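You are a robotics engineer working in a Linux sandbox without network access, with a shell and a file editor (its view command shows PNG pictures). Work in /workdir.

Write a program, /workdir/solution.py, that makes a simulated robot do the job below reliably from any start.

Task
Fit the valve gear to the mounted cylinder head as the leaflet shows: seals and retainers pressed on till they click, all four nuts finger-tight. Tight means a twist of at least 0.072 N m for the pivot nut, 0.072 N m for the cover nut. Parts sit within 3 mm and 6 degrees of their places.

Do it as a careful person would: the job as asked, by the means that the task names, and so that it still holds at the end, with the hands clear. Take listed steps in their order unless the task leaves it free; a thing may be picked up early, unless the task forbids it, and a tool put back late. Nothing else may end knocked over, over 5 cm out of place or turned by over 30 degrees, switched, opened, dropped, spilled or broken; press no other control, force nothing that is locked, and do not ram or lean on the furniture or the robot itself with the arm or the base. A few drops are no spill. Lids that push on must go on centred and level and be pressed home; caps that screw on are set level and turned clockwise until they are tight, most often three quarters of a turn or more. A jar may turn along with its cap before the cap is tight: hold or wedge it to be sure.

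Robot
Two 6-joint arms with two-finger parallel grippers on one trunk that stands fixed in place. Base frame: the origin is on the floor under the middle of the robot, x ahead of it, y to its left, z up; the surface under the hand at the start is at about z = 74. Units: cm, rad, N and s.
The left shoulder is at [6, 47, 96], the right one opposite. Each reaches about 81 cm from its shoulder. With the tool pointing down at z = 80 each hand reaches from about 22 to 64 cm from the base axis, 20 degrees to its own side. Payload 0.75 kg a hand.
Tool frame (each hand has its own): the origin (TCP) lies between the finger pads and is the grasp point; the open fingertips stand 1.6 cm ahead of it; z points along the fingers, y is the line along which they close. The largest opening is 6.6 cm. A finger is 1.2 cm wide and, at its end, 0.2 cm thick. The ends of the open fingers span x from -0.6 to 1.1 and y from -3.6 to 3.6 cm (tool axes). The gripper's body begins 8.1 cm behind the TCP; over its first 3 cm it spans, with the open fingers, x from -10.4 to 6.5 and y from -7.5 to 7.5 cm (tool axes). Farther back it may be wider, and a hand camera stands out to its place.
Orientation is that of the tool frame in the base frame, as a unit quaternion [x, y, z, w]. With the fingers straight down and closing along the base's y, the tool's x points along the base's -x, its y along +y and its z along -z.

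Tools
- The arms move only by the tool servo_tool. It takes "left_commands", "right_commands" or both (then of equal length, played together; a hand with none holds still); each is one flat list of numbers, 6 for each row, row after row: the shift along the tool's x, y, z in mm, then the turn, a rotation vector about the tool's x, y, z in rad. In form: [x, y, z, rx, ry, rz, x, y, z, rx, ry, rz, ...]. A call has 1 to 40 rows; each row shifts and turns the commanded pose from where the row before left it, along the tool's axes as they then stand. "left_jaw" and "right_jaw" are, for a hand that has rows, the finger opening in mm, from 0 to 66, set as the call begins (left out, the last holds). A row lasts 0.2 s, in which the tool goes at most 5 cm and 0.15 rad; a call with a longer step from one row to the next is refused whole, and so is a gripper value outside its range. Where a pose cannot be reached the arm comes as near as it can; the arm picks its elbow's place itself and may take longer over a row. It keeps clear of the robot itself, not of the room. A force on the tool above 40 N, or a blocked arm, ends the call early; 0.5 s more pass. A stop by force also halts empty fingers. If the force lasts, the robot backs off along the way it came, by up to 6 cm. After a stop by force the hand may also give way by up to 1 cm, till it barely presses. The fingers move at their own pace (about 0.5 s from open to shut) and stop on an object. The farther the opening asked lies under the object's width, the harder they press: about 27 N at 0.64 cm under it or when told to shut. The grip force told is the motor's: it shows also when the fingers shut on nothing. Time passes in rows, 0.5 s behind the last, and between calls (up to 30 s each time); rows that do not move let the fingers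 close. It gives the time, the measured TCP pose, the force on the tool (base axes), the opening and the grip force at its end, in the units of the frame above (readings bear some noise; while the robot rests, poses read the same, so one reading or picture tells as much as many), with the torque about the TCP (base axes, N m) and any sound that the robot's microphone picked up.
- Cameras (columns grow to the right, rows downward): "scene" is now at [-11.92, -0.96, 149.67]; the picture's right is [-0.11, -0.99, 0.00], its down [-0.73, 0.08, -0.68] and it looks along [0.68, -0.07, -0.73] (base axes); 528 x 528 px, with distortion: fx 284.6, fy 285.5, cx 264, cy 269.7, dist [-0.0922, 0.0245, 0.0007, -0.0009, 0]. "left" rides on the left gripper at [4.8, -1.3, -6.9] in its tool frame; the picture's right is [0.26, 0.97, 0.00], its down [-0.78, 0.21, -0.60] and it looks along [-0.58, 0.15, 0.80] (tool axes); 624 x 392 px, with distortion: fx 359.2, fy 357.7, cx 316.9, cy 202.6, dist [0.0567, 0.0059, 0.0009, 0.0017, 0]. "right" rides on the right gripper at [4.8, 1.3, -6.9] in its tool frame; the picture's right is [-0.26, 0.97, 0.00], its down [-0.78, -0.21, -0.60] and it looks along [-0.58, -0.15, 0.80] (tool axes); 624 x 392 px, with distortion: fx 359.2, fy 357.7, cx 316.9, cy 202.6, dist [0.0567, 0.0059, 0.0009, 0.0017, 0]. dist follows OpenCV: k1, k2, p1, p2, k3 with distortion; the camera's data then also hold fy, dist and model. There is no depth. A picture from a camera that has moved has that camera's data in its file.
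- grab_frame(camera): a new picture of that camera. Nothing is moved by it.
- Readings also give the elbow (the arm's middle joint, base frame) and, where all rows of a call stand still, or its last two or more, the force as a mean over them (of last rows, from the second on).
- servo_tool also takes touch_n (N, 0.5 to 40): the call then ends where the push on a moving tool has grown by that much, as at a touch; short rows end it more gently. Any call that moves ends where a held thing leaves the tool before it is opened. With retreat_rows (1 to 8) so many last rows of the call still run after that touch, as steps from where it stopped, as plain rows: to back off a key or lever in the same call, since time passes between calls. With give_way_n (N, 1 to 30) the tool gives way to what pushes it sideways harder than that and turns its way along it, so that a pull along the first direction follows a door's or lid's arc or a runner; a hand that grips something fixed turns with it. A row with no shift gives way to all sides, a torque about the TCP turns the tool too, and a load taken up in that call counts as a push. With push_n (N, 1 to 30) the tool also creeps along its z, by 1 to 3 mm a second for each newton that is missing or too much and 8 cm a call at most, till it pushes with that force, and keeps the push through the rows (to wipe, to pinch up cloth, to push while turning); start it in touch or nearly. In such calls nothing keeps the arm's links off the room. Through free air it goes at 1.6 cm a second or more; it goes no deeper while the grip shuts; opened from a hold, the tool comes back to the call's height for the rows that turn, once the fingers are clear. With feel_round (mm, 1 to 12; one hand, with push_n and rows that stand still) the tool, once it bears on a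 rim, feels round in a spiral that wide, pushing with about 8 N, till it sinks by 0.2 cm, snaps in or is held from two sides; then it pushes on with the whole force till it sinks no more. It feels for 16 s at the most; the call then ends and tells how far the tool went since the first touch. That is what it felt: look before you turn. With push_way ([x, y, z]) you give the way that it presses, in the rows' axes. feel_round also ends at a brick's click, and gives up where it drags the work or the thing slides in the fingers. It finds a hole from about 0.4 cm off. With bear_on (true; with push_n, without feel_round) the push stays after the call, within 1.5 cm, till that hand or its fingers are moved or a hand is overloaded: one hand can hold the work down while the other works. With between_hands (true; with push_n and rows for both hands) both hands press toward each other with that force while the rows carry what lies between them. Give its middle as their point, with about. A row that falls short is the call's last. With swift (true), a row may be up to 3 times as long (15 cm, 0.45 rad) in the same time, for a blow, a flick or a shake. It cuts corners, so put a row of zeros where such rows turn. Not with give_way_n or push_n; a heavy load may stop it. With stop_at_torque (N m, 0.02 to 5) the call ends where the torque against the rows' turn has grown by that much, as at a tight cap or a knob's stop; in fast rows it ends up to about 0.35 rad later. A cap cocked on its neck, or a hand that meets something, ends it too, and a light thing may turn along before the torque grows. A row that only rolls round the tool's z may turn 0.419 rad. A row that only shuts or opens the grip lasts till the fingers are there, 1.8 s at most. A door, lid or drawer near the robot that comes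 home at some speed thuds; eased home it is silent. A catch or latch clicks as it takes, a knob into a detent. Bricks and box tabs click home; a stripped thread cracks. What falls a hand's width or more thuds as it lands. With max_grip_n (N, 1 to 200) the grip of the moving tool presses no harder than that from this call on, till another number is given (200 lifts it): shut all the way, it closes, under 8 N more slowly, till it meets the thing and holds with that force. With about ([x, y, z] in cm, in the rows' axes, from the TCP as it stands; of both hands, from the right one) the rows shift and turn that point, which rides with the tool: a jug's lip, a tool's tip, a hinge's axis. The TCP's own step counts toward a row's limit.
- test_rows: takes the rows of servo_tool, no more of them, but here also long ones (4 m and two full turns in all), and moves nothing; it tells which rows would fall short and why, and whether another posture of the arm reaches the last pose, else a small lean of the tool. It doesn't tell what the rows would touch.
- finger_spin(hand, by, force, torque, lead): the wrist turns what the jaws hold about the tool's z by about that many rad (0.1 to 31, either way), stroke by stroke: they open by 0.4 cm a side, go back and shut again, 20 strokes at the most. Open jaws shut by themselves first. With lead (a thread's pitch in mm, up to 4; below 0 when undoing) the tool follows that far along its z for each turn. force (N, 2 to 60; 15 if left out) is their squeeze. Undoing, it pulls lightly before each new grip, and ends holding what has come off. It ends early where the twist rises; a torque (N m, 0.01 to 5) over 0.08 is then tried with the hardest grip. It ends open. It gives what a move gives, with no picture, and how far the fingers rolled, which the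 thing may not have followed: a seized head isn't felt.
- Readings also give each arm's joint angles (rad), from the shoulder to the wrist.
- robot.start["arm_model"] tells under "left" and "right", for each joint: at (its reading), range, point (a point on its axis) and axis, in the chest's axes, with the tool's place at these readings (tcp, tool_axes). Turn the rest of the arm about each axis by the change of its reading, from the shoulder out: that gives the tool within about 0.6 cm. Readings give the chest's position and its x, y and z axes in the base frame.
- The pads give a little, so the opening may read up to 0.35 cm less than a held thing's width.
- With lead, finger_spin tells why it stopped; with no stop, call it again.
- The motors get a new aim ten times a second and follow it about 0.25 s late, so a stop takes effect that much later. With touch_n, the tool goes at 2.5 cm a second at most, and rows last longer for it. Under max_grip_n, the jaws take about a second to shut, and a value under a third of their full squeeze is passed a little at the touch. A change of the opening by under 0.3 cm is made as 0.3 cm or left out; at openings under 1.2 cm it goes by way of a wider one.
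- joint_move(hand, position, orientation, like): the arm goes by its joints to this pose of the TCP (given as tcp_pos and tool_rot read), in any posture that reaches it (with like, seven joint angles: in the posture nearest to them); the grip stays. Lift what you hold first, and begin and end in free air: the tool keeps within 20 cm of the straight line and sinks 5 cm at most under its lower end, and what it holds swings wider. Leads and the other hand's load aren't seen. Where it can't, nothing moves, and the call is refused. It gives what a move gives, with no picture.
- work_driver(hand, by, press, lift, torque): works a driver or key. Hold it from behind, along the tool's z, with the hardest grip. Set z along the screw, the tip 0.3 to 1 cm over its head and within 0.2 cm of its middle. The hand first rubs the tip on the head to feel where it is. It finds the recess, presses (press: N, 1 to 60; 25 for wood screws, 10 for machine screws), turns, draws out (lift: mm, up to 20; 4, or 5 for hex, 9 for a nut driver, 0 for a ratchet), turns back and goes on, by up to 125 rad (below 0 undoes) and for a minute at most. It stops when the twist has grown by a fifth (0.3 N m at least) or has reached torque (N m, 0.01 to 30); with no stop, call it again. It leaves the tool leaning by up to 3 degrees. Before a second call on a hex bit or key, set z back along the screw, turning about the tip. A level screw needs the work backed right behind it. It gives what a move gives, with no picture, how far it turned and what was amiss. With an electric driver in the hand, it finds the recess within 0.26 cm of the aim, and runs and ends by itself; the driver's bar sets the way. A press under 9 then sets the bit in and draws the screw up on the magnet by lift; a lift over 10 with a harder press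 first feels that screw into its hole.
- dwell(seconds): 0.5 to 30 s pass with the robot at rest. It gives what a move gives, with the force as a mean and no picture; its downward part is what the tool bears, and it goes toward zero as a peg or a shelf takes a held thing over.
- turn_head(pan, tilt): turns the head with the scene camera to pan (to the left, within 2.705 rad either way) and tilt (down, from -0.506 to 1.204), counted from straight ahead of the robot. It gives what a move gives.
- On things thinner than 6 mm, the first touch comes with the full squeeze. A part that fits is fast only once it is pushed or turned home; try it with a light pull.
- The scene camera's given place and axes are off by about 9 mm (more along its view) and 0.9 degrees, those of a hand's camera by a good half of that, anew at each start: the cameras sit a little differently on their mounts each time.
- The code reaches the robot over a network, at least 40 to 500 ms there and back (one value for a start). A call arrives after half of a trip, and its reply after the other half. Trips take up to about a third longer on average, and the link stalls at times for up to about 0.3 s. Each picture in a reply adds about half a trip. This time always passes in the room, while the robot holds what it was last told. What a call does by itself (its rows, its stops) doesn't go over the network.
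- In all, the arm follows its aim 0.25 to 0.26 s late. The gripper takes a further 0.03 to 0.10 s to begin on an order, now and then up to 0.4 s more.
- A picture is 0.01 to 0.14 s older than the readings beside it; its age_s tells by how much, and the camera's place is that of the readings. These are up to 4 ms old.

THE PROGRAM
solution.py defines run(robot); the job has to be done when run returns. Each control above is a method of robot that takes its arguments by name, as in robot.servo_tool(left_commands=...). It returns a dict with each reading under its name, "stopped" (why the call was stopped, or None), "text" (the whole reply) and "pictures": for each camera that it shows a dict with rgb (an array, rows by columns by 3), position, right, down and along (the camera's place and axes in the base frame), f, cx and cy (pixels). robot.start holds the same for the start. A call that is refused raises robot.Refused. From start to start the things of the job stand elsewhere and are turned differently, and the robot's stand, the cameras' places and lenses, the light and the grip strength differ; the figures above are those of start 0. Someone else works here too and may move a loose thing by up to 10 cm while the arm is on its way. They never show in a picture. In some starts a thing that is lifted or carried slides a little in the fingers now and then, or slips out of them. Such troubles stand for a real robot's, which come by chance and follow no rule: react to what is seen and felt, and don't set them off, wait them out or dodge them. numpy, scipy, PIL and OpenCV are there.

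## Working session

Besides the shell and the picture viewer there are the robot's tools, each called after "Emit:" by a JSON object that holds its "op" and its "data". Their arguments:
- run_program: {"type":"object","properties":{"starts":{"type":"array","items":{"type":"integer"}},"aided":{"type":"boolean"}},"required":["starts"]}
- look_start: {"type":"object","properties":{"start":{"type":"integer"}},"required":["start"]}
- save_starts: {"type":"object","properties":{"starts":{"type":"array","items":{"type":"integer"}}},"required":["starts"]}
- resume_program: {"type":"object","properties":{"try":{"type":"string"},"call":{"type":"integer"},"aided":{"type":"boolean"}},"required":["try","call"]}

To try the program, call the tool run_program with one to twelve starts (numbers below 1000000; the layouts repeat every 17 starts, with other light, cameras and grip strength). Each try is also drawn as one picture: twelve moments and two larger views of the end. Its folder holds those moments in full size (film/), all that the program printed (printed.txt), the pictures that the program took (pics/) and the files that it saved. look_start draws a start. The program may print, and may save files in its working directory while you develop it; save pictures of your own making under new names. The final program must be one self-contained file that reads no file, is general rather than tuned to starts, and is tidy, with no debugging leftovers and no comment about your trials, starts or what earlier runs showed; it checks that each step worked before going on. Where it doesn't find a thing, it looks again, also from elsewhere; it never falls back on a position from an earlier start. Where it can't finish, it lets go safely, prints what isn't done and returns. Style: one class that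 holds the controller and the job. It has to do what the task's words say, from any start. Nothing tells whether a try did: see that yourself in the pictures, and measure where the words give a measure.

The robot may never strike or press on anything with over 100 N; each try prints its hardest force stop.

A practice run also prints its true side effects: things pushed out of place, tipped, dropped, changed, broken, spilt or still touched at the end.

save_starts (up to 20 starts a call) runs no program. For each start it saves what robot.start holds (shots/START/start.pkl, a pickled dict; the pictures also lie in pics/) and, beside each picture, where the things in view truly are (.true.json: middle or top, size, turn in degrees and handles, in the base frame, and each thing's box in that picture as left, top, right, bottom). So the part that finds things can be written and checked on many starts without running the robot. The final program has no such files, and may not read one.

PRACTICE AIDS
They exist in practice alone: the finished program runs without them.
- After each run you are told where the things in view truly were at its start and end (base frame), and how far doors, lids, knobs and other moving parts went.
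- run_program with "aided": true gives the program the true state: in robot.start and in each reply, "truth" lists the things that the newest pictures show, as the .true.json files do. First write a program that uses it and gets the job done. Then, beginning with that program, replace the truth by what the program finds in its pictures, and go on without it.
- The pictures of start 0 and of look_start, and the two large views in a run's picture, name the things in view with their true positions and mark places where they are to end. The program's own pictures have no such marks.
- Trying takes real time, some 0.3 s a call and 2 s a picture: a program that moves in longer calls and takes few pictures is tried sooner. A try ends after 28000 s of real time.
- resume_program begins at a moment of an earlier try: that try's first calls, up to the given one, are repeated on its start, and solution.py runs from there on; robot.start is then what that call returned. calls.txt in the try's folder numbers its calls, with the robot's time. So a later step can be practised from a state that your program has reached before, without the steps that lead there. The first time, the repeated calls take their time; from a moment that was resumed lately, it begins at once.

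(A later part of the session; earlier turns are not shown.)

```bash
cd /workdir; cat src/j_job.py; cat src/i_find.py
```

```text
    # -------------------------------------------------------------------------- the work

    def carry(self, thing, spot, plan):
        self.show_plan(plan, thing)
        self.tried = (plan.arm.name, plan.hold.kind)
        self.pick(thing, plan)
        if plan.end is None:
            self.put_aside(plan.arm)
        elif not plan.final:
            self.set_down(plan.arm, plan.end)
        elif "nut" in spot.name:
            self.start_nut(plan.arm, spot, plan.end)
        else:
            self.put_on(plan.arm, spot, plan.end)

    def free_up(self, thing, spot):
        """Pushes a part over the bench till a hand can take it; tells whether there was a way to."""
        name, pushes = thing.name, 0
        while pushes < 8 and not self.within_reach(thing, spot, thing.pose):
            push = self.plan_shove(thing, spot)
            if push is None:
                break
            self.note("SHOVE", name, thing.pose[:2, 3], push.shift, push.arm.name, "rod" if push.load else "fingers", 180 - lean_of(push.grip) / DEG, push.grip[2, 0] > 0)
            self.shove(thing, push)
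            thing, pushes = min(self.loose(name), key=lambda other: norm(middle_of(other) - middle_of(thing))), pushes + 1
        for arm in self.arms:
            if arm.holds:
                self.put_aside(arm)
        return pushes > 0

    def look_ahead(self):
        """While a rod is still free to push with, brings the small parts for the later steps within reach."""
        self.tried = "look ahead"
        for name in ("rocker", "pivot nut", "cover nut") * (self.shunned[self.tried] < 3):
            for thing in self.loose(name):
                if thing in self.things:
                    self.free_up(thing, [spot for spot in self.seats if spot.name == name][-1])

    def fetch(self, spot):
        """Takes a part from the bench a step on toward its seat."""
        self.seek(spot.name)
        if spot.name == "rod":
            self.look_ahead()
        things = sorted(self.loose(spot.name), key=lambda thing: -thing.sure)[:self.needed()[spot.name]]
        for thing in sorted(things, key=lambda thing: -thing.pose[1, 3] * spot.place[1, 3]):
            plan = self.plan_carry(thing, spot)
            if plan:
                return self.carry(thing, spot, plan)
        if not any(self.free_up(thing, spot) for thing in things):
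            raise Trouble(f"no hand can take the {spot.name}")

    def check(self, spot):
        """Inspects the part on a seat, and does what is still needed to get it home."""
        found = self.inspect(spot)
        if found.sure < SEEN:
            self.lose(spot.part, True)
            self.look_for_lost()
            if found.sure < 0.35 or not self.wanted()[spot.name]:
                raise Trouble(f"the {spot.name} is not on its seat")
        self.leave_on(spot, found.offset)
        if self.is_seated(spot, found.offset) and spot.efforts >= ("nut" in spot.name) + 2 * (spot.name in PRESSED):
            spot.done = True
        elif "nut" in spot.name:
            self.tighten(spot)
        elif spot.name in PRESSED:
            self.press(spot)
        else:
            spot.part.base, spot.part.spread = None, np.array([0.3, 0.3, 0.3, 0.06, 0.06, spot.part.spread[5]])
            plan = self.plan_carry(spot.part, spot)
            if plan is None:
                raise Trouble(f"the {spot.name} is caught where no hand can take it")
            self.carry(spot.part, spot, plan)

    def recover(self, spot):
        """After a setback, frees the hands: what is still held goes back on the bench."""
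        for arm in (arm for arm in self.arms if not arm.parked):
            held = arm.holds
            self.call("dwell", seconds=1.0)
            if held:
                offset = inv(self.head.pose) @ self.tool(arm) @ held.place
                over_seat = norm((offset - spot.place)[:2, 3]) < 1.2
                if arm.opening > 0.4 * held.hold.width:
                    rise = (spot.entry + 1.3 if over_seat else 3.4) - offset[2, 3]
                    self.slide(arm, shifted(self.tool(arm), max(rise, 0.1) * UP), speed=0.5, free=False)
                    self.put_aside(arm)
                    continue
                arm.holds, held.thing.pose = None, self.head.pose @ offset
                self.lose(held.thing, True)
                if over_seat:
                    self.leave_on(spot, pose(spot.place[:3, 3], yaw_of(offset)))
            elif arm.squeeze > 3 and arm.opening > 0.2:
                self.grip(arm, arm.opening + 0.9)
            if self.clearance(self.tool(arm), arm.opening) < 1.5 or self.tool(arm)[2, 3] < TABLE + 5:
                self.back_off(arm)

    def install(self, spot):
        """Gets a part home on its seat, meeting whatever goes wrong on the way."""
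        self.shunned.clear()
        upset = False
        for _ in range(24):
            try:
                self.tried = None
                (self.recover if upset else self.check if spot.part else self.fetch)(spot)
                upset = False
            except SETBACKS as trouble:
                print(f"{trouble}; trying again")
                self.note("TROUBLE", trouble)
                self.shunned[self.tried] += 1
                upset = True
            if spot.done and not upset:
                return
        raise Trouble(f"the {spot.name} could not be fitted")

    def work(self):
        self.get_ready()
        try:
            self.survey()
        except SETBACKS as trouble:
            print(f"{trouble}; going on with what has been found")
        for spot in self.seats:
            self.install(spot)

    def withdraw(self):
        """Leaves what is still held on the bench, takes the hands away and tells what is not done."""
        undone = [spot for spot in self.seats if not spot.done]
        for _ in range(3):
            try:
                if undone and self.head:
                    self.recover(undone[0])
                for arm in self.arms:
                    self.park(arm)
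                break
            except SETBACKS as trouble:
                print(trouble)
        for arm in self.arms:
            if arm.holds:
                self.let_go(arm)
        print("not done: " + ", ".join(spot.name for spot in undone) if undone else "the valve gear is fitted")


def run(robot):
    job = ValveGearJob(robot)
    try:
        job.work()
    except SETBACKS as trouble:
        print(trouble)
    job.withdraw()

    # ------------------------------------------------------------------------- finding

    def spot_in_scene(self, view, name, places, spread, reach):
        """The best fit of a big thing in the scene camera's picture, from these first guesses."""
        form, fits = self.forms[name], []
        for start in sweep(view, form, places, reach, keep=12):
            foot = on_plane(view, project(view, apply(start, form.centre)), TABLE + form.centre[2])
            guess = pose(foot - about_z(yaw_of(start)) @ form.centre, yaw_of(start))
            fits.append(fit(view, form, guess, spread, reach=5))
        return max(fits, key=lambda f: f.score * min(f.length, 100))

    def find_head(self):
        """Finds the cylinder head, and the leaflet behind it, with the scene camera."""
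        for pan, tilt, yaws in ((None, None, 20), (0, 0.85, 60), (0.35, 0.9, 180), (-0.35, 0.9, 180)):
            if pan is not None:
                self.call("turn_head", pan=pan, tilt=tilt)
            view = view_of(self.robot.grab_frame(camera="scene")["pictures"]["scene"], upright=False)
            places = [pose([x, y, TABLE], yaw * DEG) for x in (36, 48, 60) for y in range(-36, 37, 12)
                      for yaw in range(-yaws, yaws + 1, 20)]
            found = self.spot_in_scene(view, "head", places, [1.5, 1.5, 1.0, 0.02, 0.02, 0.2], 26)
            if found.score > 0.6:
                break
        else:
            raise Trouble("the cylinder head is not in sight")
        place = pose([*found.pose[:2, 3], TABLE], yaw_of(found.pose))
        view.pose = place @ inv(found.pose) @ view.pose
        places = [place @ pose([x, y, 0], yaw * DEG) for x in (22, 30) for y in (-12, 0, 12) for yaw in range(-20, 21, 4)]
        board = self.spot_in_scene(view, "leaflet", places, [2.0, 2.0, 0.3, 0.01, 0.01, 0.1], 24)
        self.head = self.new_thing("head", place)
        self.seats = assembly(self.head)
        self.things = [self.head] + [self.new_thing("leaflet", board.pose)] * (board.score > 0.55)
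        self.note("head", place[:2, 3], found.score, "leaflet", board.pose[:2, 3], board.score)

    def learn_arm(self, arm):
        """Looks at the head from several sides, to find the camera's mount and what the arm's readings miss."""
        middle, views = apply(self.head.pose, 9 * UP), []
        radial = bearing(middle - arm.links.shoulder)
        for distance, swerve, tilt, over, opening in ((34, 0, 10, 0, 6.6), (26, -0.5, 38, 1, 4.5), (22, 0.6, 35, 1, 6.6),
                                                      (24, 0.5, 15, 0, 6.6), (24, -0.4, 20, 0, 3.5), (28, 0.9, 30, 1, 5.5),
                                                      (28, 0.2, 25, 0, 2.5)):
            goals = [self.aim_at(arm, middle, distance + more * (1 - over) / 2, radial + swerve * arm.side,
                                 (tilt + more) * DEG, over) for more in range(0, 40, 4)]
            goal = next((goal for goal in goals if self.strain(arm, goal) < 3), None)
            if goal is not None:
                self.travel(arm, goal, opening)
                views.append(self.look(arm))
            if len(views) >= 4 and self.find_mount(arm, views):
                break
        else:
            raise Trouble(f"the {arm.name} camera does not show the fingers")
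        for least in (0.6, 0.5):
            views = [view for view in views if not self.sight(view, self.head, least)]
        if not any(s.arm is arm for s in self.sightings):
            raise Trouble(f"the {arm.name} camera does not show the head")

    def coverage(self, view):
        """How well a view shows each spot of the table."""
        spots = self.table.reshape(-1, 3)
        tall = [(thing.form, thing.pose) for thing in self.things if thing.name in ("head", "cover", "stand", "leaflet")]
        clear = cv2.erode(sees(view, spots, margin=0.1).reshape(self.table.shape[:2]).astype(np.uint8), np.ones((3, 3)))
        seen = clear.ravel() > 0
        seen[seen] = sees(Record(**{**vars(view), "held": []}), spots[seen], tall)
        return seen * np.clip((42 - np.linalg.norm(spots - view.pose[:3, 3], axis=1)) / 12, 0, 1)

    def list_lookouts(self):
        """Lays a grid over the table and lists the poses from which the hands can overlook it."""
        self.table = apply(self.head.pose, [[(x, y, 0.5) for y in range(-40, 41, 2)] for x in range(-26, 19, 2)])
        self.lookouts = []
        for arm in self.arms:
            view = Record(**{**vars(arm.view), "held": [(fingers_form(6.6), inv(arm.mount))]})
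            for point, swerve, (tilt, over) in itertools.product(self.table[2::4, 2::4].reshape(-1, 3), (-0.8, 0, 0.8),
                                                                 ((35, 1), (50, 1), (0, 0))):
                tool = self.aim_at(arm, point, 29, bearing(point - arm.links.shoulder) + swerve, tilt * DEG, over)
                if self.strain(arm, tool) < 2 and tool[0, 3] > 20 and self.clearance(tool, 6.6, limit=3.0) >= 3.0:
                    view.pose = tool @ arm.mount
                    self.lookouts.append(Record(arm=arm, tool=tool, shows=self.coverage(view), used=0))

    def explore(self, interest, enough, looks):
        """Looks, so many times at most, where there is most of interest left to see, till that is enough."""
        for _ in range(looks):
            if enough(interest):
                break
            self.lookouts.sort(key=lambda out: -out.shows @ interest * 0.4 ** out.used * (1 - 0.35 * out.arm.parked))
            lookout = next((out for out in self.lookouts if self.room(out.arm, out.tool, 6.6) >= 1.5), None)
            if lookout is None:
                break
            lookout.used += 1
            self.travel(lookout.arm, lookout.tool, None if lookout.arm.holds else 6.6)
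            view = self.look(lookout.arm)
            for thing in self.scan(view):
                if self.wanted()[thing.name]:
                    self.examine(thing)
            interest = interest * (1 - 0.85 * self.coverage(view))
            self.note("explored", lookout.arm.name, interest.sum(), dict(self.wanted()))

    def read_colours(self, view):
        """Adds to a view its tints, and the pixels in which the bench, or what lies on it, can be seen."""
        view.open = view.valid & ~np.any([mask_of(view, form, view.pose @ place, 0.08) for form, place in view.held], 0)
        for thing in self.things:
            if thing.name in ("head", "leaflet", "stand") or thing.base:
                view.open &= ~mask_of(view, thing.form, thing.pose, 0.3)
        spots = np.round(project(view, self.table[3:-2].reshape(-1, 3))).astype(int)
        spots = spots[np.all((spots >= 0) & (spots < view.size), 1)]
        spots = spots[view.open[spots[:, 1], spots[:, 0]]]
        samples = view.smooth[spots[:, 1], spots[:, 0]]
        for room in (2.5, 1.0):
            green, blue, _ = hues_of(samples, view.arm.bench)
            wooden = (np.abs(green) < 0.06 * room) & (np.abs(blue) < 0.15 * room)
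            if wooden.sum() >= 15:
                view.arm.bench = np.median(samples[wooden], 0)
        view.tints = tints_of(view, view.arm.bench)

    def proposals(self, view, name, free):
        """The places on the bench round which there is enough of a thing's tint."""
        form, (tint, share, _) = self.forms[name], LOOKS[name]
        gap = 0.08 + form.radius / 14
        grid = apply(self.head.pose, np.stack(np.meshgrid(np.arange(-27, 19, gap), np.arange(-44, 44, gap), form.centre[2]), -1)[:, :, 0])
        pixels = project(view, grid).astype(np.float32)
        density = cv2.remap((view.tints[tint] & free).astype(np.float32), pixels[..., 0], pixels[..., 1], cv2.INTER_LINEAR)
        density = cv2.GaussianBlur(density, (0, 0), 0.6 * form.radius / gap)
        least = share * (0.06 if name in ("gasket", "sticks", "rod") else 0.2)
        peaks = np.argwhere((density == cv2.dilate(density, np.ones((11, 11)))) & (density > least))
        peaks = peaks[np.argsort(-density[peaks[:, 0], peaks[:, 1]])[:8]]
        return [grid[row, column] * [1, 1, 0] + TABLE * UP for row, column in peaks]

    def judge(self, view, name, found, free):
        """Adds to a fit how sure it is: enough of the thing shows, it has its tints, and the bench lies round it."""
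        form, (tint, share, _), usual = self.forms[name], LOOKS[name], usual_score(name, found.pose)
        whole, corners = mask_of(view, form, found.pose, -0.04), project(view, apply(found.pose, form.corners))
        inner, ring = whole & free, swell(whole, 6) & ~swell(whole, 3) & free
        shown = np.all((corners > 0) & (corners < view.size), 1).mean() * inner.sum() / (whole.sum() + 1)
        tinted = view.tints[tint][inner].sum() / (inner.sum() + 1) / share
        alone = view.tints["bench"][ring].sum() / (ring.sum() + 1)
        found.name, found.mask, found.shown, found.tinted, found.alone = name, inner, shown, tinted, alone
        found.sure = found.score / usual * min(tinted, 1) * min(alone / 0.65, 1) * min(shown / 0.5, 0.6 + 0.4 * shown)
        if lean_of(found.pose) > 1:
            found.sure *= min(alone / 0.8, 1) * min(shown / 0.85, 1)
        for index, tint in MARKS.get(name, ()):
            mark = mask_of(view, shape(form.solids[index:index + 1]), found.pose, -0.04) & free
            found.sure *= min(0.75 + 0.8 * view.tints[tint][mark].sum() / (mark.sum() + 10), 1)
        return found

    def detect(self, view, name, stance, point, free, others):
        """The best fit of a thing that lies in this stance near a point of the bench, with how sure it is."""
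        form, height = self.forms[name], apply(stance, self.forms[name].centre)[2]
        period = PERIOD[name] if abs(stance[2, 2]) > 0.99 else 2 * math.pi
        places = [pose(point, yaw) @ stance for yaw in np.arange(0, period or 0.1, min(15 * DEG, 1.0 / form.radius))]
        reach = (0.4 + 0.5 * form.radius) * view.f / norm(point - view.pose[:3, 3])
        spread = np.maximum(self.new_thing(name, stance, 1.0).spread, [0, 0, 0.25, 0.015, 0.015, 0])
        best = Record(name=name, sure=0.0)
        for start in sweep(view, form, places, reach, others, keep=2 + len(places) // 6):
            middle = on_plane(view, project(view, apply(start, form.centre)), TABLE + height)
            guess = pose(middle - height * UP, yaw_of(start @ inv(stance))) @ stance
            found = fit(view, form, guess, spread, others, reach=5, tries=12)
            found.rest = pose([*apply(found.pose, form.centre)[:2], TABLE], yaw_of(found.pose @ inv(stance))) @ stance
            best = max(best, self.judge(view, name, found, free), key=lambda f: f.sure)
        return best

    def detect_all(self, view, names):
        """The things of these kinds that a view shows on the bench."""
        self.read_colours(view)
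        hull = cv2.convexHull(np.argwhere(~swell(~(view.tints["bench"] & view.open), 4))[:, ::-1].astype(np.int32))
        if hull is None:
            return []
        free = view.open & (cv2.fillConvexPoly(np.zeros(view.open.shape, np.uint8), hull, 1) > 0)
        others, finds, unknown = [(self.head.form, self.head.pose)], [], self.unknown_in(view) if self.dropped else None
        for group in (BIG, SMALL):
            trials = [(name, stance, free & unknown if lean_of(stance) > 1 else free) for name in group if name in names
                      for stance in stances_of(name, self.forms[name], name in self.dropped and self.wanted()[name] > 0)]
            rivals = [self.detect(view, name, stance, point, pixels, others) for name, stance, pixels in trials
                      for point in self.proposals(view, name, pixels)]
            for found in sorted(rivals, key=lambda f: -f.sure - 0.1 * (f.name in ("plate", "rocker"))):
                if found.sure > 0.55 and (found.mask & free).sum() > 0.6 * found.mask.sum():
                    free = free & ~swell(found.mask, 2)
                    others.append((self.forms[found.name], found.pose))
                    finds.append(found)
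        return finds

    def unknown_in(self, view):
        """The pixels that show neither a finger nor any known thing."""
        fingers = shape(fingers_form(round(view.opening, 1), True).solids[:-4], 3.0)
        masks = [mask_of(view, thing.form, thing.pose, 0.8 if thing.base or thing.name == "leaflet" else 0.15)
                 for thing in self.things if thing.sure > SURE]
        return view.open & ~np.any([*masks, mask_of(view, fingers, self.tool(view.arm, view.q), 0.2)], 0)

    def cup_shows(self, view, place):
        """How well a rocker's brass cap and the steel collar under it show where this pose puts them."""
        form, agree = self.forms["rocker"], []
        for solids, brass in (((1, 4), True), ((5,), False)):
            points = apply(place, cloud_of(shape([form.solids[k] for k in solids]), 0.12))
            u, v = np.round(project(view, points[sees(view, points, [(form, place)])])).astype(int).T
            agree += list(view.tints["brass"][v, u] == brass)
        return np.mean([0.5, *agree])

    def weigh_stances(self, view, thing):
        """The best fit of a part in each way that it can lie, with the weight that a view gives to it."""
        self.read_colours(view)
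        name, others, middle = thing.name, self.blockers(view, thing), middle_of(thing) * [1, 1, 0] + TABLE * UP
        free = self.unknown_in(view)
        points = [middle] + [point for point in self.proposals(view, name, free) if norm(point - middle) < 2.0][:1]
        finds = [max((self.detect(view, name, stance, point, free, others) for point in points), key=lambda f: f.sure)
                 for stance in stances_of(name, thing.form, True)]
        region = swell(np.any([found.mask for found in finds if found.sure] + [~free & free], 0), 2) & free
        for found in finds:
            found.weight = found.sure and found.sure * explained(view, outline(view, thing.form, found.pose, others), region)
            if name == "rocker" and found.sure:
                found.weight *= 0.4 + self.cup_shows(view, found.pose)
        return finds

    def examine(self, thing):
        """Looks from two sides at what may be a toppled part, and notes it as it lies."""
        if any(name == thing.name and norm(point - middle_of(thing)) < 2.0 for name, point in self.barren):
            return
        rounds = []
        for arm, tool in self.side_views(thing)[:2]:
            self.travel(arm, tool, 6.6)
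            view = self.look(arm)
            self.sight(view, self.head, 0.55)
            rounds.append(self.weigh_stances(view, thing))
        best, sure = (0.0, thing), max([found.sure for finds in rounds for found in finds], default=thing.sure)
        for finds in zip(*rounds):
            middles = [apply(found.rest, thing.form.centre) for found in finds if found.sure] or [0.0]
            weight = sum(f.weight for f in finds) / (1 + 2 * max(norm(middles[0] - middles[-1]) - 0.5, 0) ** 2)
            best = max(best, (weight, max(finds, key=lambda f: f.sure)), key=lambda row: row[0])
        self.note("   examined", thing.name, middle_of(thing), *[np.array([(f.sure, f.weight) for f in finds]).ravel() for finds in zip(*rounds)], sure, lean_of(best[1].rest) / DEG, self.true_near(thing.name, thing.pose))
        if sure > SURE - 0.08:
            self.admit(self.new_thing(thing.name, best[1].rest, 0.5, max(sure, SURE + 0.03)))
        else:
            self.barren.append((thing.name, middle_of(thing)))

    def strays(self):
        """The things that lie on the bench by themselves."""
        return [thing for thing in self.things if thing.name in LOOKS and not thing.seat and not thing.base]

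    def loose(self, name):
        return [thing for thing in self.things if thing.name == name and not thing.seat and thing.sure > SURE]

    def needed(self):
        return collections.Counter(spot.name for spot in self.seats if not spot.part)

    def wanted(self):
        """How many parts of each kind are still to be found."""
        held = collections.Counter(arm.holds.thing.name for arm in self.arms if arm.holds)
        return self.needed() - held - collections.Counter({name: len(self.loose(name)) for name in self.needed()})

    def clash(self, first, second):
        """Whether two things cannot both be where they are believed to be."""
        apart = norm((middle_of(first) - middle_of(second))[:2])
        if first.name == second.name and (first.name in BIG or apart < 1.1):
            return True
        return ({first.name, second.name} != {"gasket", "sticks"}
                and gap_to(first.form, apply(inv(first.pose) @ second.pose, self.clouds[second.name])) < -0.05)

    def admit(self, new):
        """Adds a thing to the list, unless a surer one is in its way."""
        rivals = [thing for thing in self.strays() if self.clash(new, thing)]
        if all(new.sure > rival.sure for rival in rivals):
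            for rival in rivals:
                self.forget(rival)
            self.things.append(self.new_thing("stand", new.pose, 0.7) if new.name == "rack" and new.sure > SURE else new)

    def scan(self, view):
        """Brings the list of things on the bench up to date with a view; returns the finds that need a closer look."""
        self.sight(view, self.head, 0.55)
        names, rods, doubtful = [*self.needed(), "sticks"], self.wanted()["rod"], []
        if rods and not any(thing.name == "stand" for thing in self.things):
            names, self.forms["rack"] = names + ["rack"], stand_form((2, -2)[:rods])
        finds = [self.new_thing(found.name, found.rest, 0.7, found.sure) for found in self.detect_all(view, names)]
        self.note("   finds", [(t.name, round(float(t.sure), 2), round(lean_of(t.pose) / DEG)) for t in finds])
        for thing in self.strays():
            points = apply(thing.pose, thing.form.corners)
            plain = sees(view, points, self.blockers(view, thing), 0.3).all() and norm(points[0] - view.pose[:3, 3]) < 38
            found = any(new.name == thing.name and norm(middle_of(new) - middle_of(thing)) < 1.2 for new in finds)
            if plain and not found and not has_toppled(thing):
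                thing.sure *= 0.7
                if thing.sure < 0.5:
                    self.forget(thing)
        for new in finds:
            if new.name not in self.dropped or new.name not in TOPPLED:
                self.admit(new)
            elif new.sure > SURE - 0.07 and not any(self.clash(new, thing) for thing in self.loose(new.name)):
                doubtful.append(new)
        self.find_rods(view)
        return doubtful

    def find_rods(self, view):
        """Notes the rods that a view shows in the stand."""
        for hole in self.free_holes():
            place = hole.base.pose @ hole.place
            found = fit(view, self.forms["rod"], place, [0.2, 0.2, 0.2, 0.02, 0.02, 0.001], [(self.forms["stand"], hole.base.pose)])
            if self.wanted()["rod"] and found.score > 0.5 and found.length > 12:
                self.leave_on(hole, hole.place)

    def survey(self):
        spots = self.table[..., 0].size
        self.explore(np.ones(spots), lambda interest: not self.wanted() and interest.sum() < 0.2 * spots, 22)

    def look_for_lost(self):
        """Looks round the place where something was lost, till all parts are accounted for."""
        if self.lost_at is not None:
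            interest = np.exp(-np.sum((self.table - self.lost_at)[..., :2] ** 2, -1).ravel() / 150) + 0.02
            self.lost_at = None
            self.explore(interest, lambda _: not self.wanted(), 6)

    def seek(self, name):
        """Makes sure that a loose part of this kind is known, if need be by looking all over the bench."""
        self.look_for_lost()
        self.explore(np.ones(self.table[..., 0].size), lambda _: self.loose(name), 14)
        if not self.loose(name):
            self.dropped.add(name)
            raise Trouble(f"the {name} is nowhere to be seen")

    def get_ready(self):
        for arm in self.arms:
            self.sync(arm, arm.q)
        for arm in self.arms:
            self.park(arm)
        self.find_head()
        for arm in self.arms:
            self.learn_arm(arm)
        self.list_lookouts()
```

```bash
cd /workdir; cat src/g_plan.py
```

```text
    # ----------------------------------------------------------------------- planning

    def clearance(self, tool, opening, skip=None, load=None, limit=1.5):
        """How far the hand, and a (shape, pose in the hand) that it carries, keep from the things, table and trunk."""
        gap = min(limit, apply(tool, self.shell)[:, 2].min() - TABLE - 0.6, trunk_gap(tool, opening))
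        hand = fingers_form(round(min(opening, 6.6), 1), True)
        for form, place in [(hand, tool)] + ([(load[0], tool @ load[1])] if load else []):
            back, middle = inv(place), apply(place, form.centre)
            low = apply(place, form.corners)[:, 2].min()
            for thing in self.things:
                if thing is not skip and norm(middle_of(thing) - middle) < form.radius + thing.form.radius + limit:
                    cloud = self.clouds[thing.name]
                    cloud = cloud[cloud @ thing.pose[2, :3] > low - thing.pose[2, 3] - limit - 1]
                    gap = gap_to(form, apply(back @ thing.pose, cloud), gap)
        return gap

    def room(self, arm, tool, opening, limit=1.5):
        """The clearance of a hand with what it now holds."""
        held = arm.holds
        if not held:
            return self.clearance(tool, opening, limit=limit)
        low = apply(tool @ held.place, held.thing.form.corners)[:, 2].min() - TABLE
        return min(self.clearance(tool, arm.opening, held.thing, (held.thing.form, held.place), limit), low + 0.5)

    def strain(self, arm, *tools):
        """How ill a pose, and those that follow it in one motion, suit the arm; infinite out of reach."""
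        worst, last = 0.0, None
        for tool in tools:
            q = self.joints_for(arm, tool)
            if (q is None or q[2] < 0.42 or q[4] < 0.2 or abs(q[5]) > 2.98
                    or (last is not None and np.abs(q - last).max() > 1.6)
                    or (tool[0, 3] < 36 and trunk_gap(forward(arm.links, q), 3) < -0.3)):
                return math.inf
            cost = (3 * (max(0.8 - q[2], 0) / 0.4) ** 2 + max(0.55 - q[4], 0) * 3 + max(abs(q[5]) - 2.8, 0) * 5
                    + 0.3 * abs(q[3]))
            worst, last = max(worst, cost if last is None else 0.6 * cost), q
        return worst

    @staticmethod
    def holds_of(name):
        """All the ways to hold a part: the tool's pose in its frame, and the pose, maybe askew, in which it is taken."""
        holds, tilts = [], np.arange(0, 76 if name == "rod" else 51, 5) * DEG
        for (x, y, z, heading, width, cost), tilt, over in itertools.product(grips_of(name), tilts, (0, 1)):
            z = z if name == "gasket" else max(z, 0.56 * math.sin(tilt) + (0.2 if name == "cover nut" else 0.1))
            slant = abs(tilt - 30 * DEG) if over else tilt + 30 * DEG
            for skew in np.array([0, -15, 15, -30, 30] if x and PERIOD[name] > math.pi else [0]) * DEG:
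                holds.append(Record(place=hand_pose([x, y, z], heading, tilt, over), width=width,
                                    take=hand_pose([x, y, z], heading + skew, tilt, over),
                                    kind=(x, y, heading, over, round(tilt / (20 * DEG))),
                                    span=width / math.cos(skew) + 2.2 * abs(math.tan(skew)), slant=(slant / (30 * DEG)) ** 2,
                                    cost=cost + tilt + 4 * max(tilt - 35 * DEG, 0) + 7 * abs(skew)))
        return holds

    @staticmethod
    def turns_of(place, period):
        """The poses in which a thing of this symmetry looks as it does at the place."""
        step = period or 10 * DEG
        return [place @ pose(yaw=step * k) for k in range(round(2 * math.pi / step))]

    @staticmethod
    def dip_of(tool, opening):
        """By how much a pose has to be raised to keep the fingertips off the table."""
        return max(TABLE + 0.04 - apply(tool, fingers_form(round(opening, 1)).corners)[:, 2].min(), 0.0)

    @staticmethod
    def rise_of(thing):
        """How far a thing has to be lifted to come free."""
        if thing.seat:
            return max(TABLE + thing.seat.entry + 1.0 - thing.pose[2, 3], 1.8)
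        return 3.4 if thing.base else 1.8

    def stand_off(self, arm, tool, skip):
        """A pose behind and above a grasp from which the camera sees the thing, or None."""
        for back, up in ((5, 2), (4, 4), (6, 0.5), (2, 6), (3, 1.5), (1.5, 3.5)):
            place = shifted(tool, up * UP - back * tool[:3, 2])
            _, down, along = apply(inv(place @ arm.mount), apply(tool, [0, 0, 1.6]))
            if abs(down) < 0.44 * along and self.strain(arm, tool, place) < math.inf and all(
                    self.clearance(blend(shifted(tool, 1.2 * UP), place, share), 2.5 + share, skip) > 0.4 for share in (1, 0.5)):
                return place
        return None

    def reach_cost(self, arm, thing, place, grip, width, least=0.14):
        """The cost of taking or leaving a thing at this place, with the tool at the pose grip in its frame."""
        dip = self.dip_of(place @ grip, width)
        tool, things, gap = shifted(place @ grip, dip * UP), self.things, 1.5
        for up in (0, 1.2):
            gap = self.clearance(shifted(tool, up * UP), width + 0.9, thing, limit=gap)
            if gap < least or dip > 0.4:
                return math.inf
        self.things = [Record(**{**vars(thing), "pose": place})]
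        own = self.clearance(tool, width + 0.7, limit=0.3)
        self.things = things
        if own < least - 0.02 or self.stand_off(arm, tool, thing) is None:
            return math.inf
        return 1.5 * max(1.2 - gap, 0) ** 2 + 3 * (0.3 - own) + 12 * dip

    def depth_for(self, place, grip, width, spot, thing=None):
        """How low the hand can take a part toward its seat, and the hand's least clearance on the way."""
        lowest, least, z, step = math.inf, 0.6, spot.entry + 1, 0.6
        while step > 0.1 and lowest > spot.leave:
            gap = self.clearance(shifted(place, (z - spot.place[2, 3]) * UP) @ grip, width + 0.4, thing, limit=0.6)
            if gap >= 0.14:
                lowest, least = z, min(least, gap)
            elif lowest == math.inf:
                break
            else:
                step /= 2
            z = max(lowest - step, spot.leave)
        return lowest, least

    def seat_cost(self, hold, place, spot, thing):
        lowest, least = self.depth_for(place, hold.place, hold.width, spot, thing)
        if lowest > max(min(spot.entry - 1.2, spot.gates[-1] - 0.4), spot.leave + 0.01):
            return math.inf
        for angle in (20, 40, 60) if "nut" in spot.name else ():
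            turned = place @ pose(UP * (spot.leave - spot.place[2, 3]), -angle * DEG) @ hold.place
            least = min(least, self.clearance(turned, hold.width + 0.8, thing, limit=0.6))
        return 0.6 * (lowest - spot.leave) + 2 * (0.6 - least) if least >= 0.14 else math.inf

    def choices(self, arm, grip, places, moves=(), rise=0.0):
        """Rows of (strain, pose), best first, for the places that the arm reaches, also after moves or a rise."""
        tools = np.array([move @ grip for move in (np.eye(4), *moves)])
        rows = [(self.strain(arm, *(place @ tools), *[shifted(place @ grip, rise * UP)] * bool(rise)), place) for place in places]
        return sorted([row for row in rows if row[0] < math.inf], key=lambda row: row[0])

    @staticmethod
    def cheapest(rows, extra):
        """The row of (cost, choice) that is best once a further, slowly reckoned cost is added."""
        best = (math.inf, None)
        for cost, choice in rows:
            if cost >= best[0] - 0.05:
                break
            best = min(best, (cost + extra(choice), choice), key=lambda row: row[0])
        return best

    @staticmethod
    def ranked(ways, rough, exact, count):
        """The best rows of (exact cost, way); a way's rough cost is no higher and quick to reckon."""
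        rows = []
        for way in sorted(ways, key=rough):
            if rough(way) == math.inf or (len(rows) >= count and rough(way) > rows[count - 1][0]):
                break
            rows = sorted(rows + [(exact(way), way)], key=lambda row: row[0])
        return [row for row in rows[:count] if row[0] < math.inf]

    def ways_for(self, thing):
        """For each arm and hold, the poses of the thing in which the arm reaches it."""
        starts = self.turns_of(thing.pose, PERIOD[thing.name])
        if has_toppled(thing):
            starts += [start @ pose(2 * thing.form.centre, axes=turn([math.pi, 0, 0])) for start in starts]
        ways = [Record(arm=arm, hold=hold, take=None, taking=self.choices(arm, hold.take, starts, rise=self.rise_of(thing)))
                for arm in self.arms for hold in self.holds_of(thing.name)]
        for way in ways:
            way.hold.cost += 1.5 * self.shunned[way.arm.name, way.hold.kind]
            way.rough_take = way.taking[0][0] + way.hold.cost if way.taking else math.inf
        return ways

    def take_cost(self, thing, way):
        way.take = way.take or self.cheapest(way.taking,
                                             lambda at: self.reach_cost(way.arm, thing, at, way.hold.take, way.hold.span))
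        return way.take[0] + way.hold.cost

    def takers(self, thing, ways, count):
        return self.ranked(ways, lambda way: way.rough_take, lambda way: self.take_cost(thing, way), count)

    def blindness(self, arm, hold):
        """A cost for a hold of the gasket in which the camera sees neither ear, or little beside the held bar."""
        view = Record(**{**vars(arm.view), "pose": hold.place @ arm.mount, "held": [(fingers_form(0.6), inv(arm.mount))]})
        points = self.forms["gasket"].points[::6]
        beside = np.abs(apply(inv(hold.place), points[sees(view, points, margin=0.2)])[:, 1])
        return 2.0 * (not sees(view, EARS, margin=0.2).any()) + 4.0 * (np.sum(beside > 3) < 4)

    def plan_carry(self, thing, spot):
        """How to take a thing on toward its seat: straight there, or first to a better place or stance."""
        if has_toppled(thing) and thing.name != "rod":
            return self.plan_righting(thing)
        ends, ways = self.turns_of(self.head.pose @ spot.place, spot.period), self.ways_for(thing)
        if not self.takers(thing, ways, 1):
            return None
        turns = [pose(UP, -angle * DEG) for angle in (30, 60) if "nut" in thing.name]
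        fine = 0.1 if thing.name in ("cover", "pivot nut", "cover nut") else 0.6
        for way in ways:
            way.fit, way.fitting = None, self.choices(way.arm, way.hold.place, ends, turns, spot.entry + 1.3 - spot.place[2, 3])
            way.blind = self.blindness(way.arm, way.hold) if thing.name == "gasket" else fine * way.hold.slant
            way.rough_fit = way.fitting[0][0] + way.blind if way.fitting else math.inf

        def fit_cost(way):
            way.fit = way.fit or self.cheapest(way.fitting, lambda at: self.seat_cost(way.hold, at, spot, thing))
            return way.fit[0] + way.blind

        plan = None
        for cost, way in self.ranked(ways, lambda w: w.rough_take + w.rough_fit,
                                     lambda w: self.take_cost(thing, w) + fit_cost(w), 1):
            plan = Record(cost=cost, arm=way.arm, hold=way.hold, start=way.take[1], end=way.fit[1], final=True)
        if plan and (plan.cost < 4.5 or thing.name == "gasket"):
            return plan
        sides = [[way for way in ways if way.arm is arm] for arm in self.arms]
        takers = [row for side in sides for row in self.takers(thing, side, 10)]
        fitters = [row for side in sides * bool(takers)
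                   for row in self.ranked(side, lambda w: w.rough_fit + w.hold.cost, lambda w: fit_cost(w) + w.hold.cost, 7)]
        return self.plan_stop(thing, takers, fitters, plan) if fitters else plan

    def plan_stop(self, thing, takers, fitters, plan):
        """Improves on a plan, if it can, by setting the thing down where a better hold can take it over."""
        rows = []
        for turns in self.free_poses(thing):
            legs = [sorted([(cost + strain, (way, at)) for cost, way in ways
                            for strain, at in self.choices(way.arm, way.hold.place, turns)[:3]], key=lambda leg: leg[0])
                    for ways in (takers, fitters)]
            if all(legs):
                rows.append((legs[0][0][0] + legs[1][0][0] + 2.5, legs))
        for rough, legs in sorted(rows, key=lambda row: row[0])[:80]:
            if plan and rough > plan.cost - 0.3:
                break
            best = [self.cheapest(side[:6], lambda leg: self.reach_cost(leg[0].arm, thing, leg[1], leg[0].hold.place,
                                                                        leg[0].hold.width)) for side in legs]
            cost = best[0][0] + best[1][0] + 2.5
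            if cost < (plan.cost if plan else math.inf):
                way, end = best[0][1]
                plan = Record(cost=cost, arm=way.arm, hold=way.hold, start=way.take[1], end=end, final=False)
        return plan

    def footprints(self, thing):
        """Points on the bench that other things stand on or over."""
        points = np.vstack([apply(other.pose, self.clouds[other.name][::5]) for other in self.things if other is not thing])
        return points * [1, 1, 0] + (TABLE + 0.1) * UP

    def free_places(self, thing, count):
        """The roomiest places of the bench for a thing, not far from the middle of the arms' reach."""
        taken, rows, chosen = self.footprints(thing), [], []
        radius = np.linalg.norm(thing.form.corners[:, :2], axis=1).max()
        for x, y in itertools.product(np.arange(radius - 23, 10, 1.5), np.arange(radius - 38, 38 - radius, 2)):
            place = apply(self.head.pose, [x, y, 0]) * [1, 1, 0] + TABLE * UP
            room = np.linalg.norm(taken - place, axis=1).min() - 0.75 * radius
            if room > 0.8 and max(-x, abs(y) - 5) > 9 + 0.7 * radius:
                rows.append((min(room, 4.0) - 0.08 * abs(place[1]) - 0.1 * abs(place[0] - 37), place))
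        for _, place in sorted(rows, key=lambda row: -row[0]):
            if len(chosen) < count and all(norm(place - other) > 4 for other in chosen):
                chosen.append(place)
        return chosen

    def free_holes(self):
        """The stand's empty holes, as seats."""
        return [seat("rod", stand, 0, y, 0.4, [3.0], 0.6, 0.2) for stand in self.things if stand.name == "stand"
                for y in (2, -2) if not any(rod.base is stand and rod.offset[1, 3] * y > 0 for rod in self.things)]

    def free_poses(self, thing):
        """Ways to leave a thing for a while, each as the poses in which it looks the same."""
        yaws = np.arange(0, PERIOD[thing.name] or 1e-3, 15 * DEG)
        if thing.name == "rod":
            poses = [hole.base.pose @ hole.place for hole in self.free_holes()]
        elif thing.name == "gasket":
            poses = [sticks.pose @ pose(0.8 * UP, yaw) for sticks in self.things if sticks.name == "sticks" for yaw in yaws]
        else:
            taken = self.footprints(thing)
            poses = [pose(place, yaw) for place in self.free_places(thing, 11) for yaw in yaws]
            poses = [place for place in poses if gap_to(thing.form, apply(inv(place), taken), 1.0) > 0.8]
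        return [self.turns_of(place, PERIOD[thing.name] or 20 * DEG) for place in poses]

    def plan_righting(self, thing):
        """How to pinch a toppled part so that the hand can then turn it upright, or nearly."""
        rows, places = [], self.free_places(thing, 5)
        for arm, (point, line, width), side, tilt, over in itertools.product(
                self.arms, pinches_of(thing.name), (1, -1), np.array([10, 20, 30, 35, 40, 45]) * DEG, (0, 1)):
            across = thing.pose[:3, :3] @ line
            axes = tool_axes(bearing(across) + side * math.pi / 2, tilt, over)
            tool = pose(apply(thing.pose, point) - 1.1 * axes[:, 2], axes=axes)
            tool = shifted(tool, self.dip_of(tool, width) * UP)
            grip, kind = inv(thing.pose) @ tool, (round(yaw_of(tool @ pose(axes=about_y(math.pi)))), over)
            left = max(self.slant_in_hand(thing, grip)[0] - 55 * DEG, 0)
            if abs(across[2]) < 0.25:
                cost = self.strain(arm, tool, shifted(tool, 1.8 * UP)) + tilt + 1.5 * self.shunned[arm.name, kind]
                hold = Record(place=grip, take=grip, width=width, span=width, kind=kind)
                rows.append((cost + (left / (30 * DEG)) ** 2, Record(arm=arm, hold=hold, start=thing.pose, end=None,
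                                                                     final=False, left=left)))

        def further(plan):
            cost = self.reach_cost(plan.arm, thing, thing.pose, plan.hold.place, plan.hold.width)
            if cost < math.inf:
                cost += self.plan_release(plan.arm, thing, plan.hold.place, plan.hold.width, places)[0]
            return cost - (plan.left / (30 * DEG)) ** 2

        cost, plan = self.cheapest(sorted(rows, key=lambda row: row[0]), further)
        return plan and Record(**vars(plan), cost=cost)

    @staticmethod
    def slant_in_hand(thing, grip):
        """By what angle, and about which of the tool's axes, a held part leans when the fingers point down."""
        top = grip[2, :3] * (-np.sign(grip[2, 2]) if thing.name in TWO_ENDED else 1)
        return math.acos(np.clip(-top[2], -1, 1)), unit(np.cross(-UP, top))

    def plan_release(self, arm, thing, grip, width, places):
        """The cost and the tool's pose for letting a part go low over the bench, as upright as the hand can hold it."""
        (slant, axis), rows = self.slant_in_hand(thing, grip), []
        for tilt in np.unique(np.minimum(np.arange(30, 66, 5) * DEG, slant)):
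            tool = pose(axes=tool_axes(0, 0, 0) @ turn(-axis * tilt))
            part = apply(tool @ inv(grip), thing.form.corners)
            low = min(part[:, 2].min(), apply(tool, fingers_form(round(width + 1.2, 1)).corners)[:, 2].min(),
                      apply(tool, self.shell)[:, 2].min() - 1.0) - 0.15
            tool, fall = shifted(tool, [*-part.mean(0)[:2], -low]), part[:, 2].min() - low
            for place, yaw in itertools.product(places * bool(fall < 1.3), np.arange(0, 360, 20) * DEG):
                at = pose(place, yaw) @ tool
                cost = self.strain(arm, at, shifted(at, -2.5 * at[:3, 2]), shifted(at, 2 * UP))
                cost += 0.3 * max(self.head.pose[0, 3] - 13 - place[0], 0)
                rows.append((cost + ((slant - tilt) / (30 * DEG)) ** 2 + 0.5 * fall, at))

        def crowding(at):
            gap = self.clearance(at, width + 1.2, thing, (thing.form, inv(grip)), 0.5)
            return 0.0 if gap >= 0.5 else math.inf

        return self.cheapest(sorted(rows, key=lambda row: row[0]), crowding)

    def within_reach(self, thing, spot, place):
        """Whether, when its turn comes, a hand can take a part from this place, and from a little beside it too."""
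        things, earlier = self.things, self.seats[:self.seats.index(spot)]
        gone = {other.name for other in earlier} - {spot.name}
        self.things = [other for other in things if other is not thing and (other.seat or other.name not in gone)]
        self.things += [self.new_thing(other.name, self.head.pose @ other.place) for other in earlier if not other.part]
        fine = all(self.plan_carry(self.new_thing(thing.name, shifted(place, 0.5 * way)), spot)
                   for way in (level(bearing((self.head.pose - place)[:2, 3])), level(0)))
        self.things = things
        return fine

    def pushers(self):
        """What can push a part: shut fingers, a rod in the hand, or one that is first taken from the stand."""
        out, foot = [], pose(0.25 * UP)
        for arm in self.arms:
            if arm.holds:
                load = (arm.holds.thing.form, arm.holds.place)
                out.append(Record(arm=arm, grip=foot @ inv(arm.holds.place), load=load, rod=None, cost=0.0))
            else:
                out += [Record(arm=arm, grip=hand_pose((0.2 + 0.56 * math.sin(tilt)) * UP, 0, tilt, over), load=None,
                               rod=None, cost=tilt + 0.5 * (1 - over))
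                        for tilt in np.arange(0, 51, 10) * DEG for over in (0, 1)]
        for rod in [rod for rod in self.loose("rod") if rod.base and not any(arm.holds for arm in self.arms)]:
            out += [Record(arm=way.arm, grip=foot @ way.hold.place, load=(rod.form, inv(way.hold.place)), rod=rod,
                           cost=cost + 2 + 0.5 * (way.hold.place[2, 0] < -0.2), hold=way.hold, start=way.take[1])
                    for cost, way in self.takers(rod, self.ways_for(rod), 44)]
        return out

    def plan_push(self, thing, pushers, way, length):
        """The cost and the means for pushing a part so far along this way."""
        middle = middle_of(thing) * [1, 1, 0] + TABLE * UP
        points = apply(thing.pose, self.clouds[thing.name]) - middle
        behind = 1.4 - (points @ way)[np.abs(points @ np.cross(way, UP)) < 0.6].min()
        shift, rows = (length + 1.0) * way, []
        for pusher, place in itertools.product(pushers, self.turns_of(pose(middle - behind * way), 15 * DEG)):
            tool = place @ pusher.grip
            cost = self.strain(pusher.arm, tool, shifted(tool, shift), shifted(tool, 3.5 * UP))
            rows.append((pusher.cost + cost, Record(**vars(pusher), place=place, shift=shift)))

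        def crowding(push):
            gap = 1.0
            for share, up in ((0, 0), (1, 0), (0.5, 0), (0, 2)):
                tool = shifted(push.place @ push.grip, share * shift + up * UP)
                gap = self.clearance(tool, 0.6 if push.load else 0, thing if share else push.rod, push.load, gap)
                if gap < 0.3:
                    return math.inf
            return (5 + 20 * self.shunned[push.arm.name, "push"]) * (1 - gap) ** 2

        return self.cheapest(sorted(rows, key=lambda row: row[0]), crowding)

    def plan_shove(self, thing, spot):
        """The next push on the shortest free way to a place where a hand can take the part, or None."""
        others = np.vstack([apply(other.pose, self.clouds[other.name]) for other in self.things if other is not thing])
        pushers, ways = self.pushers(), [level(yaw_of(self.head.pose) + k * math.pi / 8) for k in range(16)]

        def gap(shift):
            return gap_to(thing.form, apply(inv(shifted(thing.pose, shift)), others), 0.6)

        least, front, best = gap(0 * UP) - 0.1, self.head.pose[0, 3] - 23 + thing.form.radius, (math.inf, None)
        for distance in np.arange(1.5, 16, 1.5):
            ways = [way for way in ways if gap(distance * way) > least and middle_of(thing)[0] + distance * way[0] > front]
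            for way in ways:
                if 1.5 * distance + 1 < best[0] and self.within_reach(thing, spot, shifted(thing.pose, distance * way)):
                    cost, push = self.plan_push(thing, pushers, way, min(distance + 0.5, 3.5))
                    self.note("  shove option", distance, round(bearing(way) / DEG), cost)
                    best = min(best, (cost + 1.5 * distance, push), key=lambda row: row[0])
                    ways = [other for other in ways if other is not way]
        return best[1]

    def plan_press(self, spot):
        """The arm and the tool's axes for pressing a part home; a way that was tried before counts as worse."""
        rows = []
        for arm, heading, tilt, over in itertools.product(self.arms, np.arange(0, 360, 15), np.arange(0, 41, 5), (0, 1)):
            axes = tool_axes(heading * DEG, tilt * DEG, over)
            tools = [pressing_pose(spot, self.head.pose, axes, z) for z in (spot.place[2, 3], spot.entry + 1.2)]
            turning = norm(step_between(self.tool(arm), tools[0])[3:])
            cost = self.strain(arm, *tools) + 2 * tilt * DEG + 0.2 * turning + 0.5 * arm.parked
            rows.append((cost + 0.6 * self.shunned[arm.name, heading // 60], (arm, heading, tools[0])))

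        def crowding(choice):
            room = self.clearance(choice[2], PRESSED[spot.name][1] + 0.6, spot.part, limit=0.4)
            return 6 * (0.4 - room) if room > 0.1 else math.inf

        _, choice = self.cheapest(sorted(rows, key=lambda row: row[0]), crowding)
        if choice is None:
            raise Trouble(f"no hand can press the {spot.name}")
        self.shunned[choice[0].name, choice[1] // 60] += 1
        self.note("PRESS", choice[0].name, choice[1], 180 - lean_of(choice[2]) / DEG)
        return choice[0], choice[2][:3, :3]

    def plan_strokes(self, spot, width):
        """The arm, the hand's tilt and the range of headings for turning a nut on its stud."""
        best = (math.inf, None)
        for arm, tilt, over in itertools.product(self.arms, np.arange(0, 51, 5) * DEG, (0, 1)):
            headings = bearing(self.head.pose[:3, 3] - arm.links.shoulder) + np.arange(120, -121, -10) * DEG
            tools = [stroke_pose(spot, self.head.pose, spot.place[2, 3], heading, tilt, over) for heading in headings]
            costs = np.array([max(self.strain(arm, shifted(tool, up * UP)) for up in (0, 1)) for tool in tools])
            if np.sum(costs < math.inf) < 7 or tilt + costs.min() > best[0]:
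                continue
            for k in np.flatnonzero(costs < math.inf):
                room = self.clearance(tools[k], width + 0.9, spot.part, limit=0.5)
                costs[k] += 8 * (0.5 - room) if room > 0 else math.inf
            for steps, extra in ((12, 0.0), (6, 1.0)):
                for k in range(len(headings) - steps):
                    cost = costs[k:k + steps + 1].max() + extra + tilt + 0.5 * over
                    if cost < best[0] and self.line(arm, tools[k:k + steps + 1], tools[k]):
                        best = (cost, Record(arm=arm, tilt=tilt, over=over, first=headings[k], last=headings[k + steps]))
        if best[1] is None:
            raise Trouble(f"no hand can turn the {spot.name}")
        return best[1]

    def travel(self, arm, goal, opening=None):
        """Takes the hand to a pose through free air, over whatever stands between."""
        for other in self.arms:
            if other is not arm and not other.parked:
                self.park(other)
        end = None if goal is None else self.joints_near(arm, goal)
        if end is None:
            raise Trouble("a pose is out of reach")
        self.swing(arm, end, opening)

    def swing(self, arm, end, opening=None):
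        held, width = arm.holds, max(arm.opening, opening or 0)

        def gap(q):
            return min(self.room(arm, self.tool(arm, q), width, 2.0), trunk_gap(forward(arm.links, q), width) + 0.5)

        def raised(q, height):
            tool = self.tool(arm, q)
            rise = max(height - tool[2, 3], 0) / norm((tool[:3, 3] - arm.links.shoulder)[:2])
            return q - [0, min(rise, 0.5), 0, 0, -0.5 * min(rise, 0.5, arm.links.limits[4, 1] - 0.1 - q[4]), 0]

        far = norm(self.tool(arm, end)[:3, 3] - self.tool(arm)[:3, 3]) > 8 or np.abs(end - arm.q).max() > 0.5
        hang = held.thing.form.radius if held else 0
        needs, best = (gap(arm.q), gap(end)), (-math.inf, None)
        for height in TABLE + np.array([9 + hang if far else 0, 13, 17, 21, 25, 30, 35]):
            path = [arm.q, raised(arm.q, height), raised(end, height), end]
            counts = [int(np.abs(b - a).max() / 0.03) + 1 for a, b in zip(path, path[1:])]
            samples = np.vstack([np.linspace(a, b, n + 1)[1:] for a, b, n in zip(path, path[1:], counts)])
            worst = math.inf
            for q in samples[np.random.default_rng(0).permutation(len(samples))]:
                need = min(1.5, *(0.7 * have + 12 * np.abs(q - at).max() for have, at in zip(needs, (arm.q, end))))
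                worst = min(worst, gap(q) - need)
                if worst < min(best[0], 0):
                    break
            best = max(best, (worst, samples), key=lambda row: row[0])
            if worst >= 0:
                break
        if not arm.synced and needs[0] > 1.9:
            self.sync(arm)
        self.glide(arm, best[1], 4.0 if far else 2.0, opening=opening)

    def park(self, arm):
        self.swing(arm, self.joints_for(arm, pose([27, 44 * arm.side, 108], axes=tool_axes(0, 0, 0))))
        arm.parked = True
```

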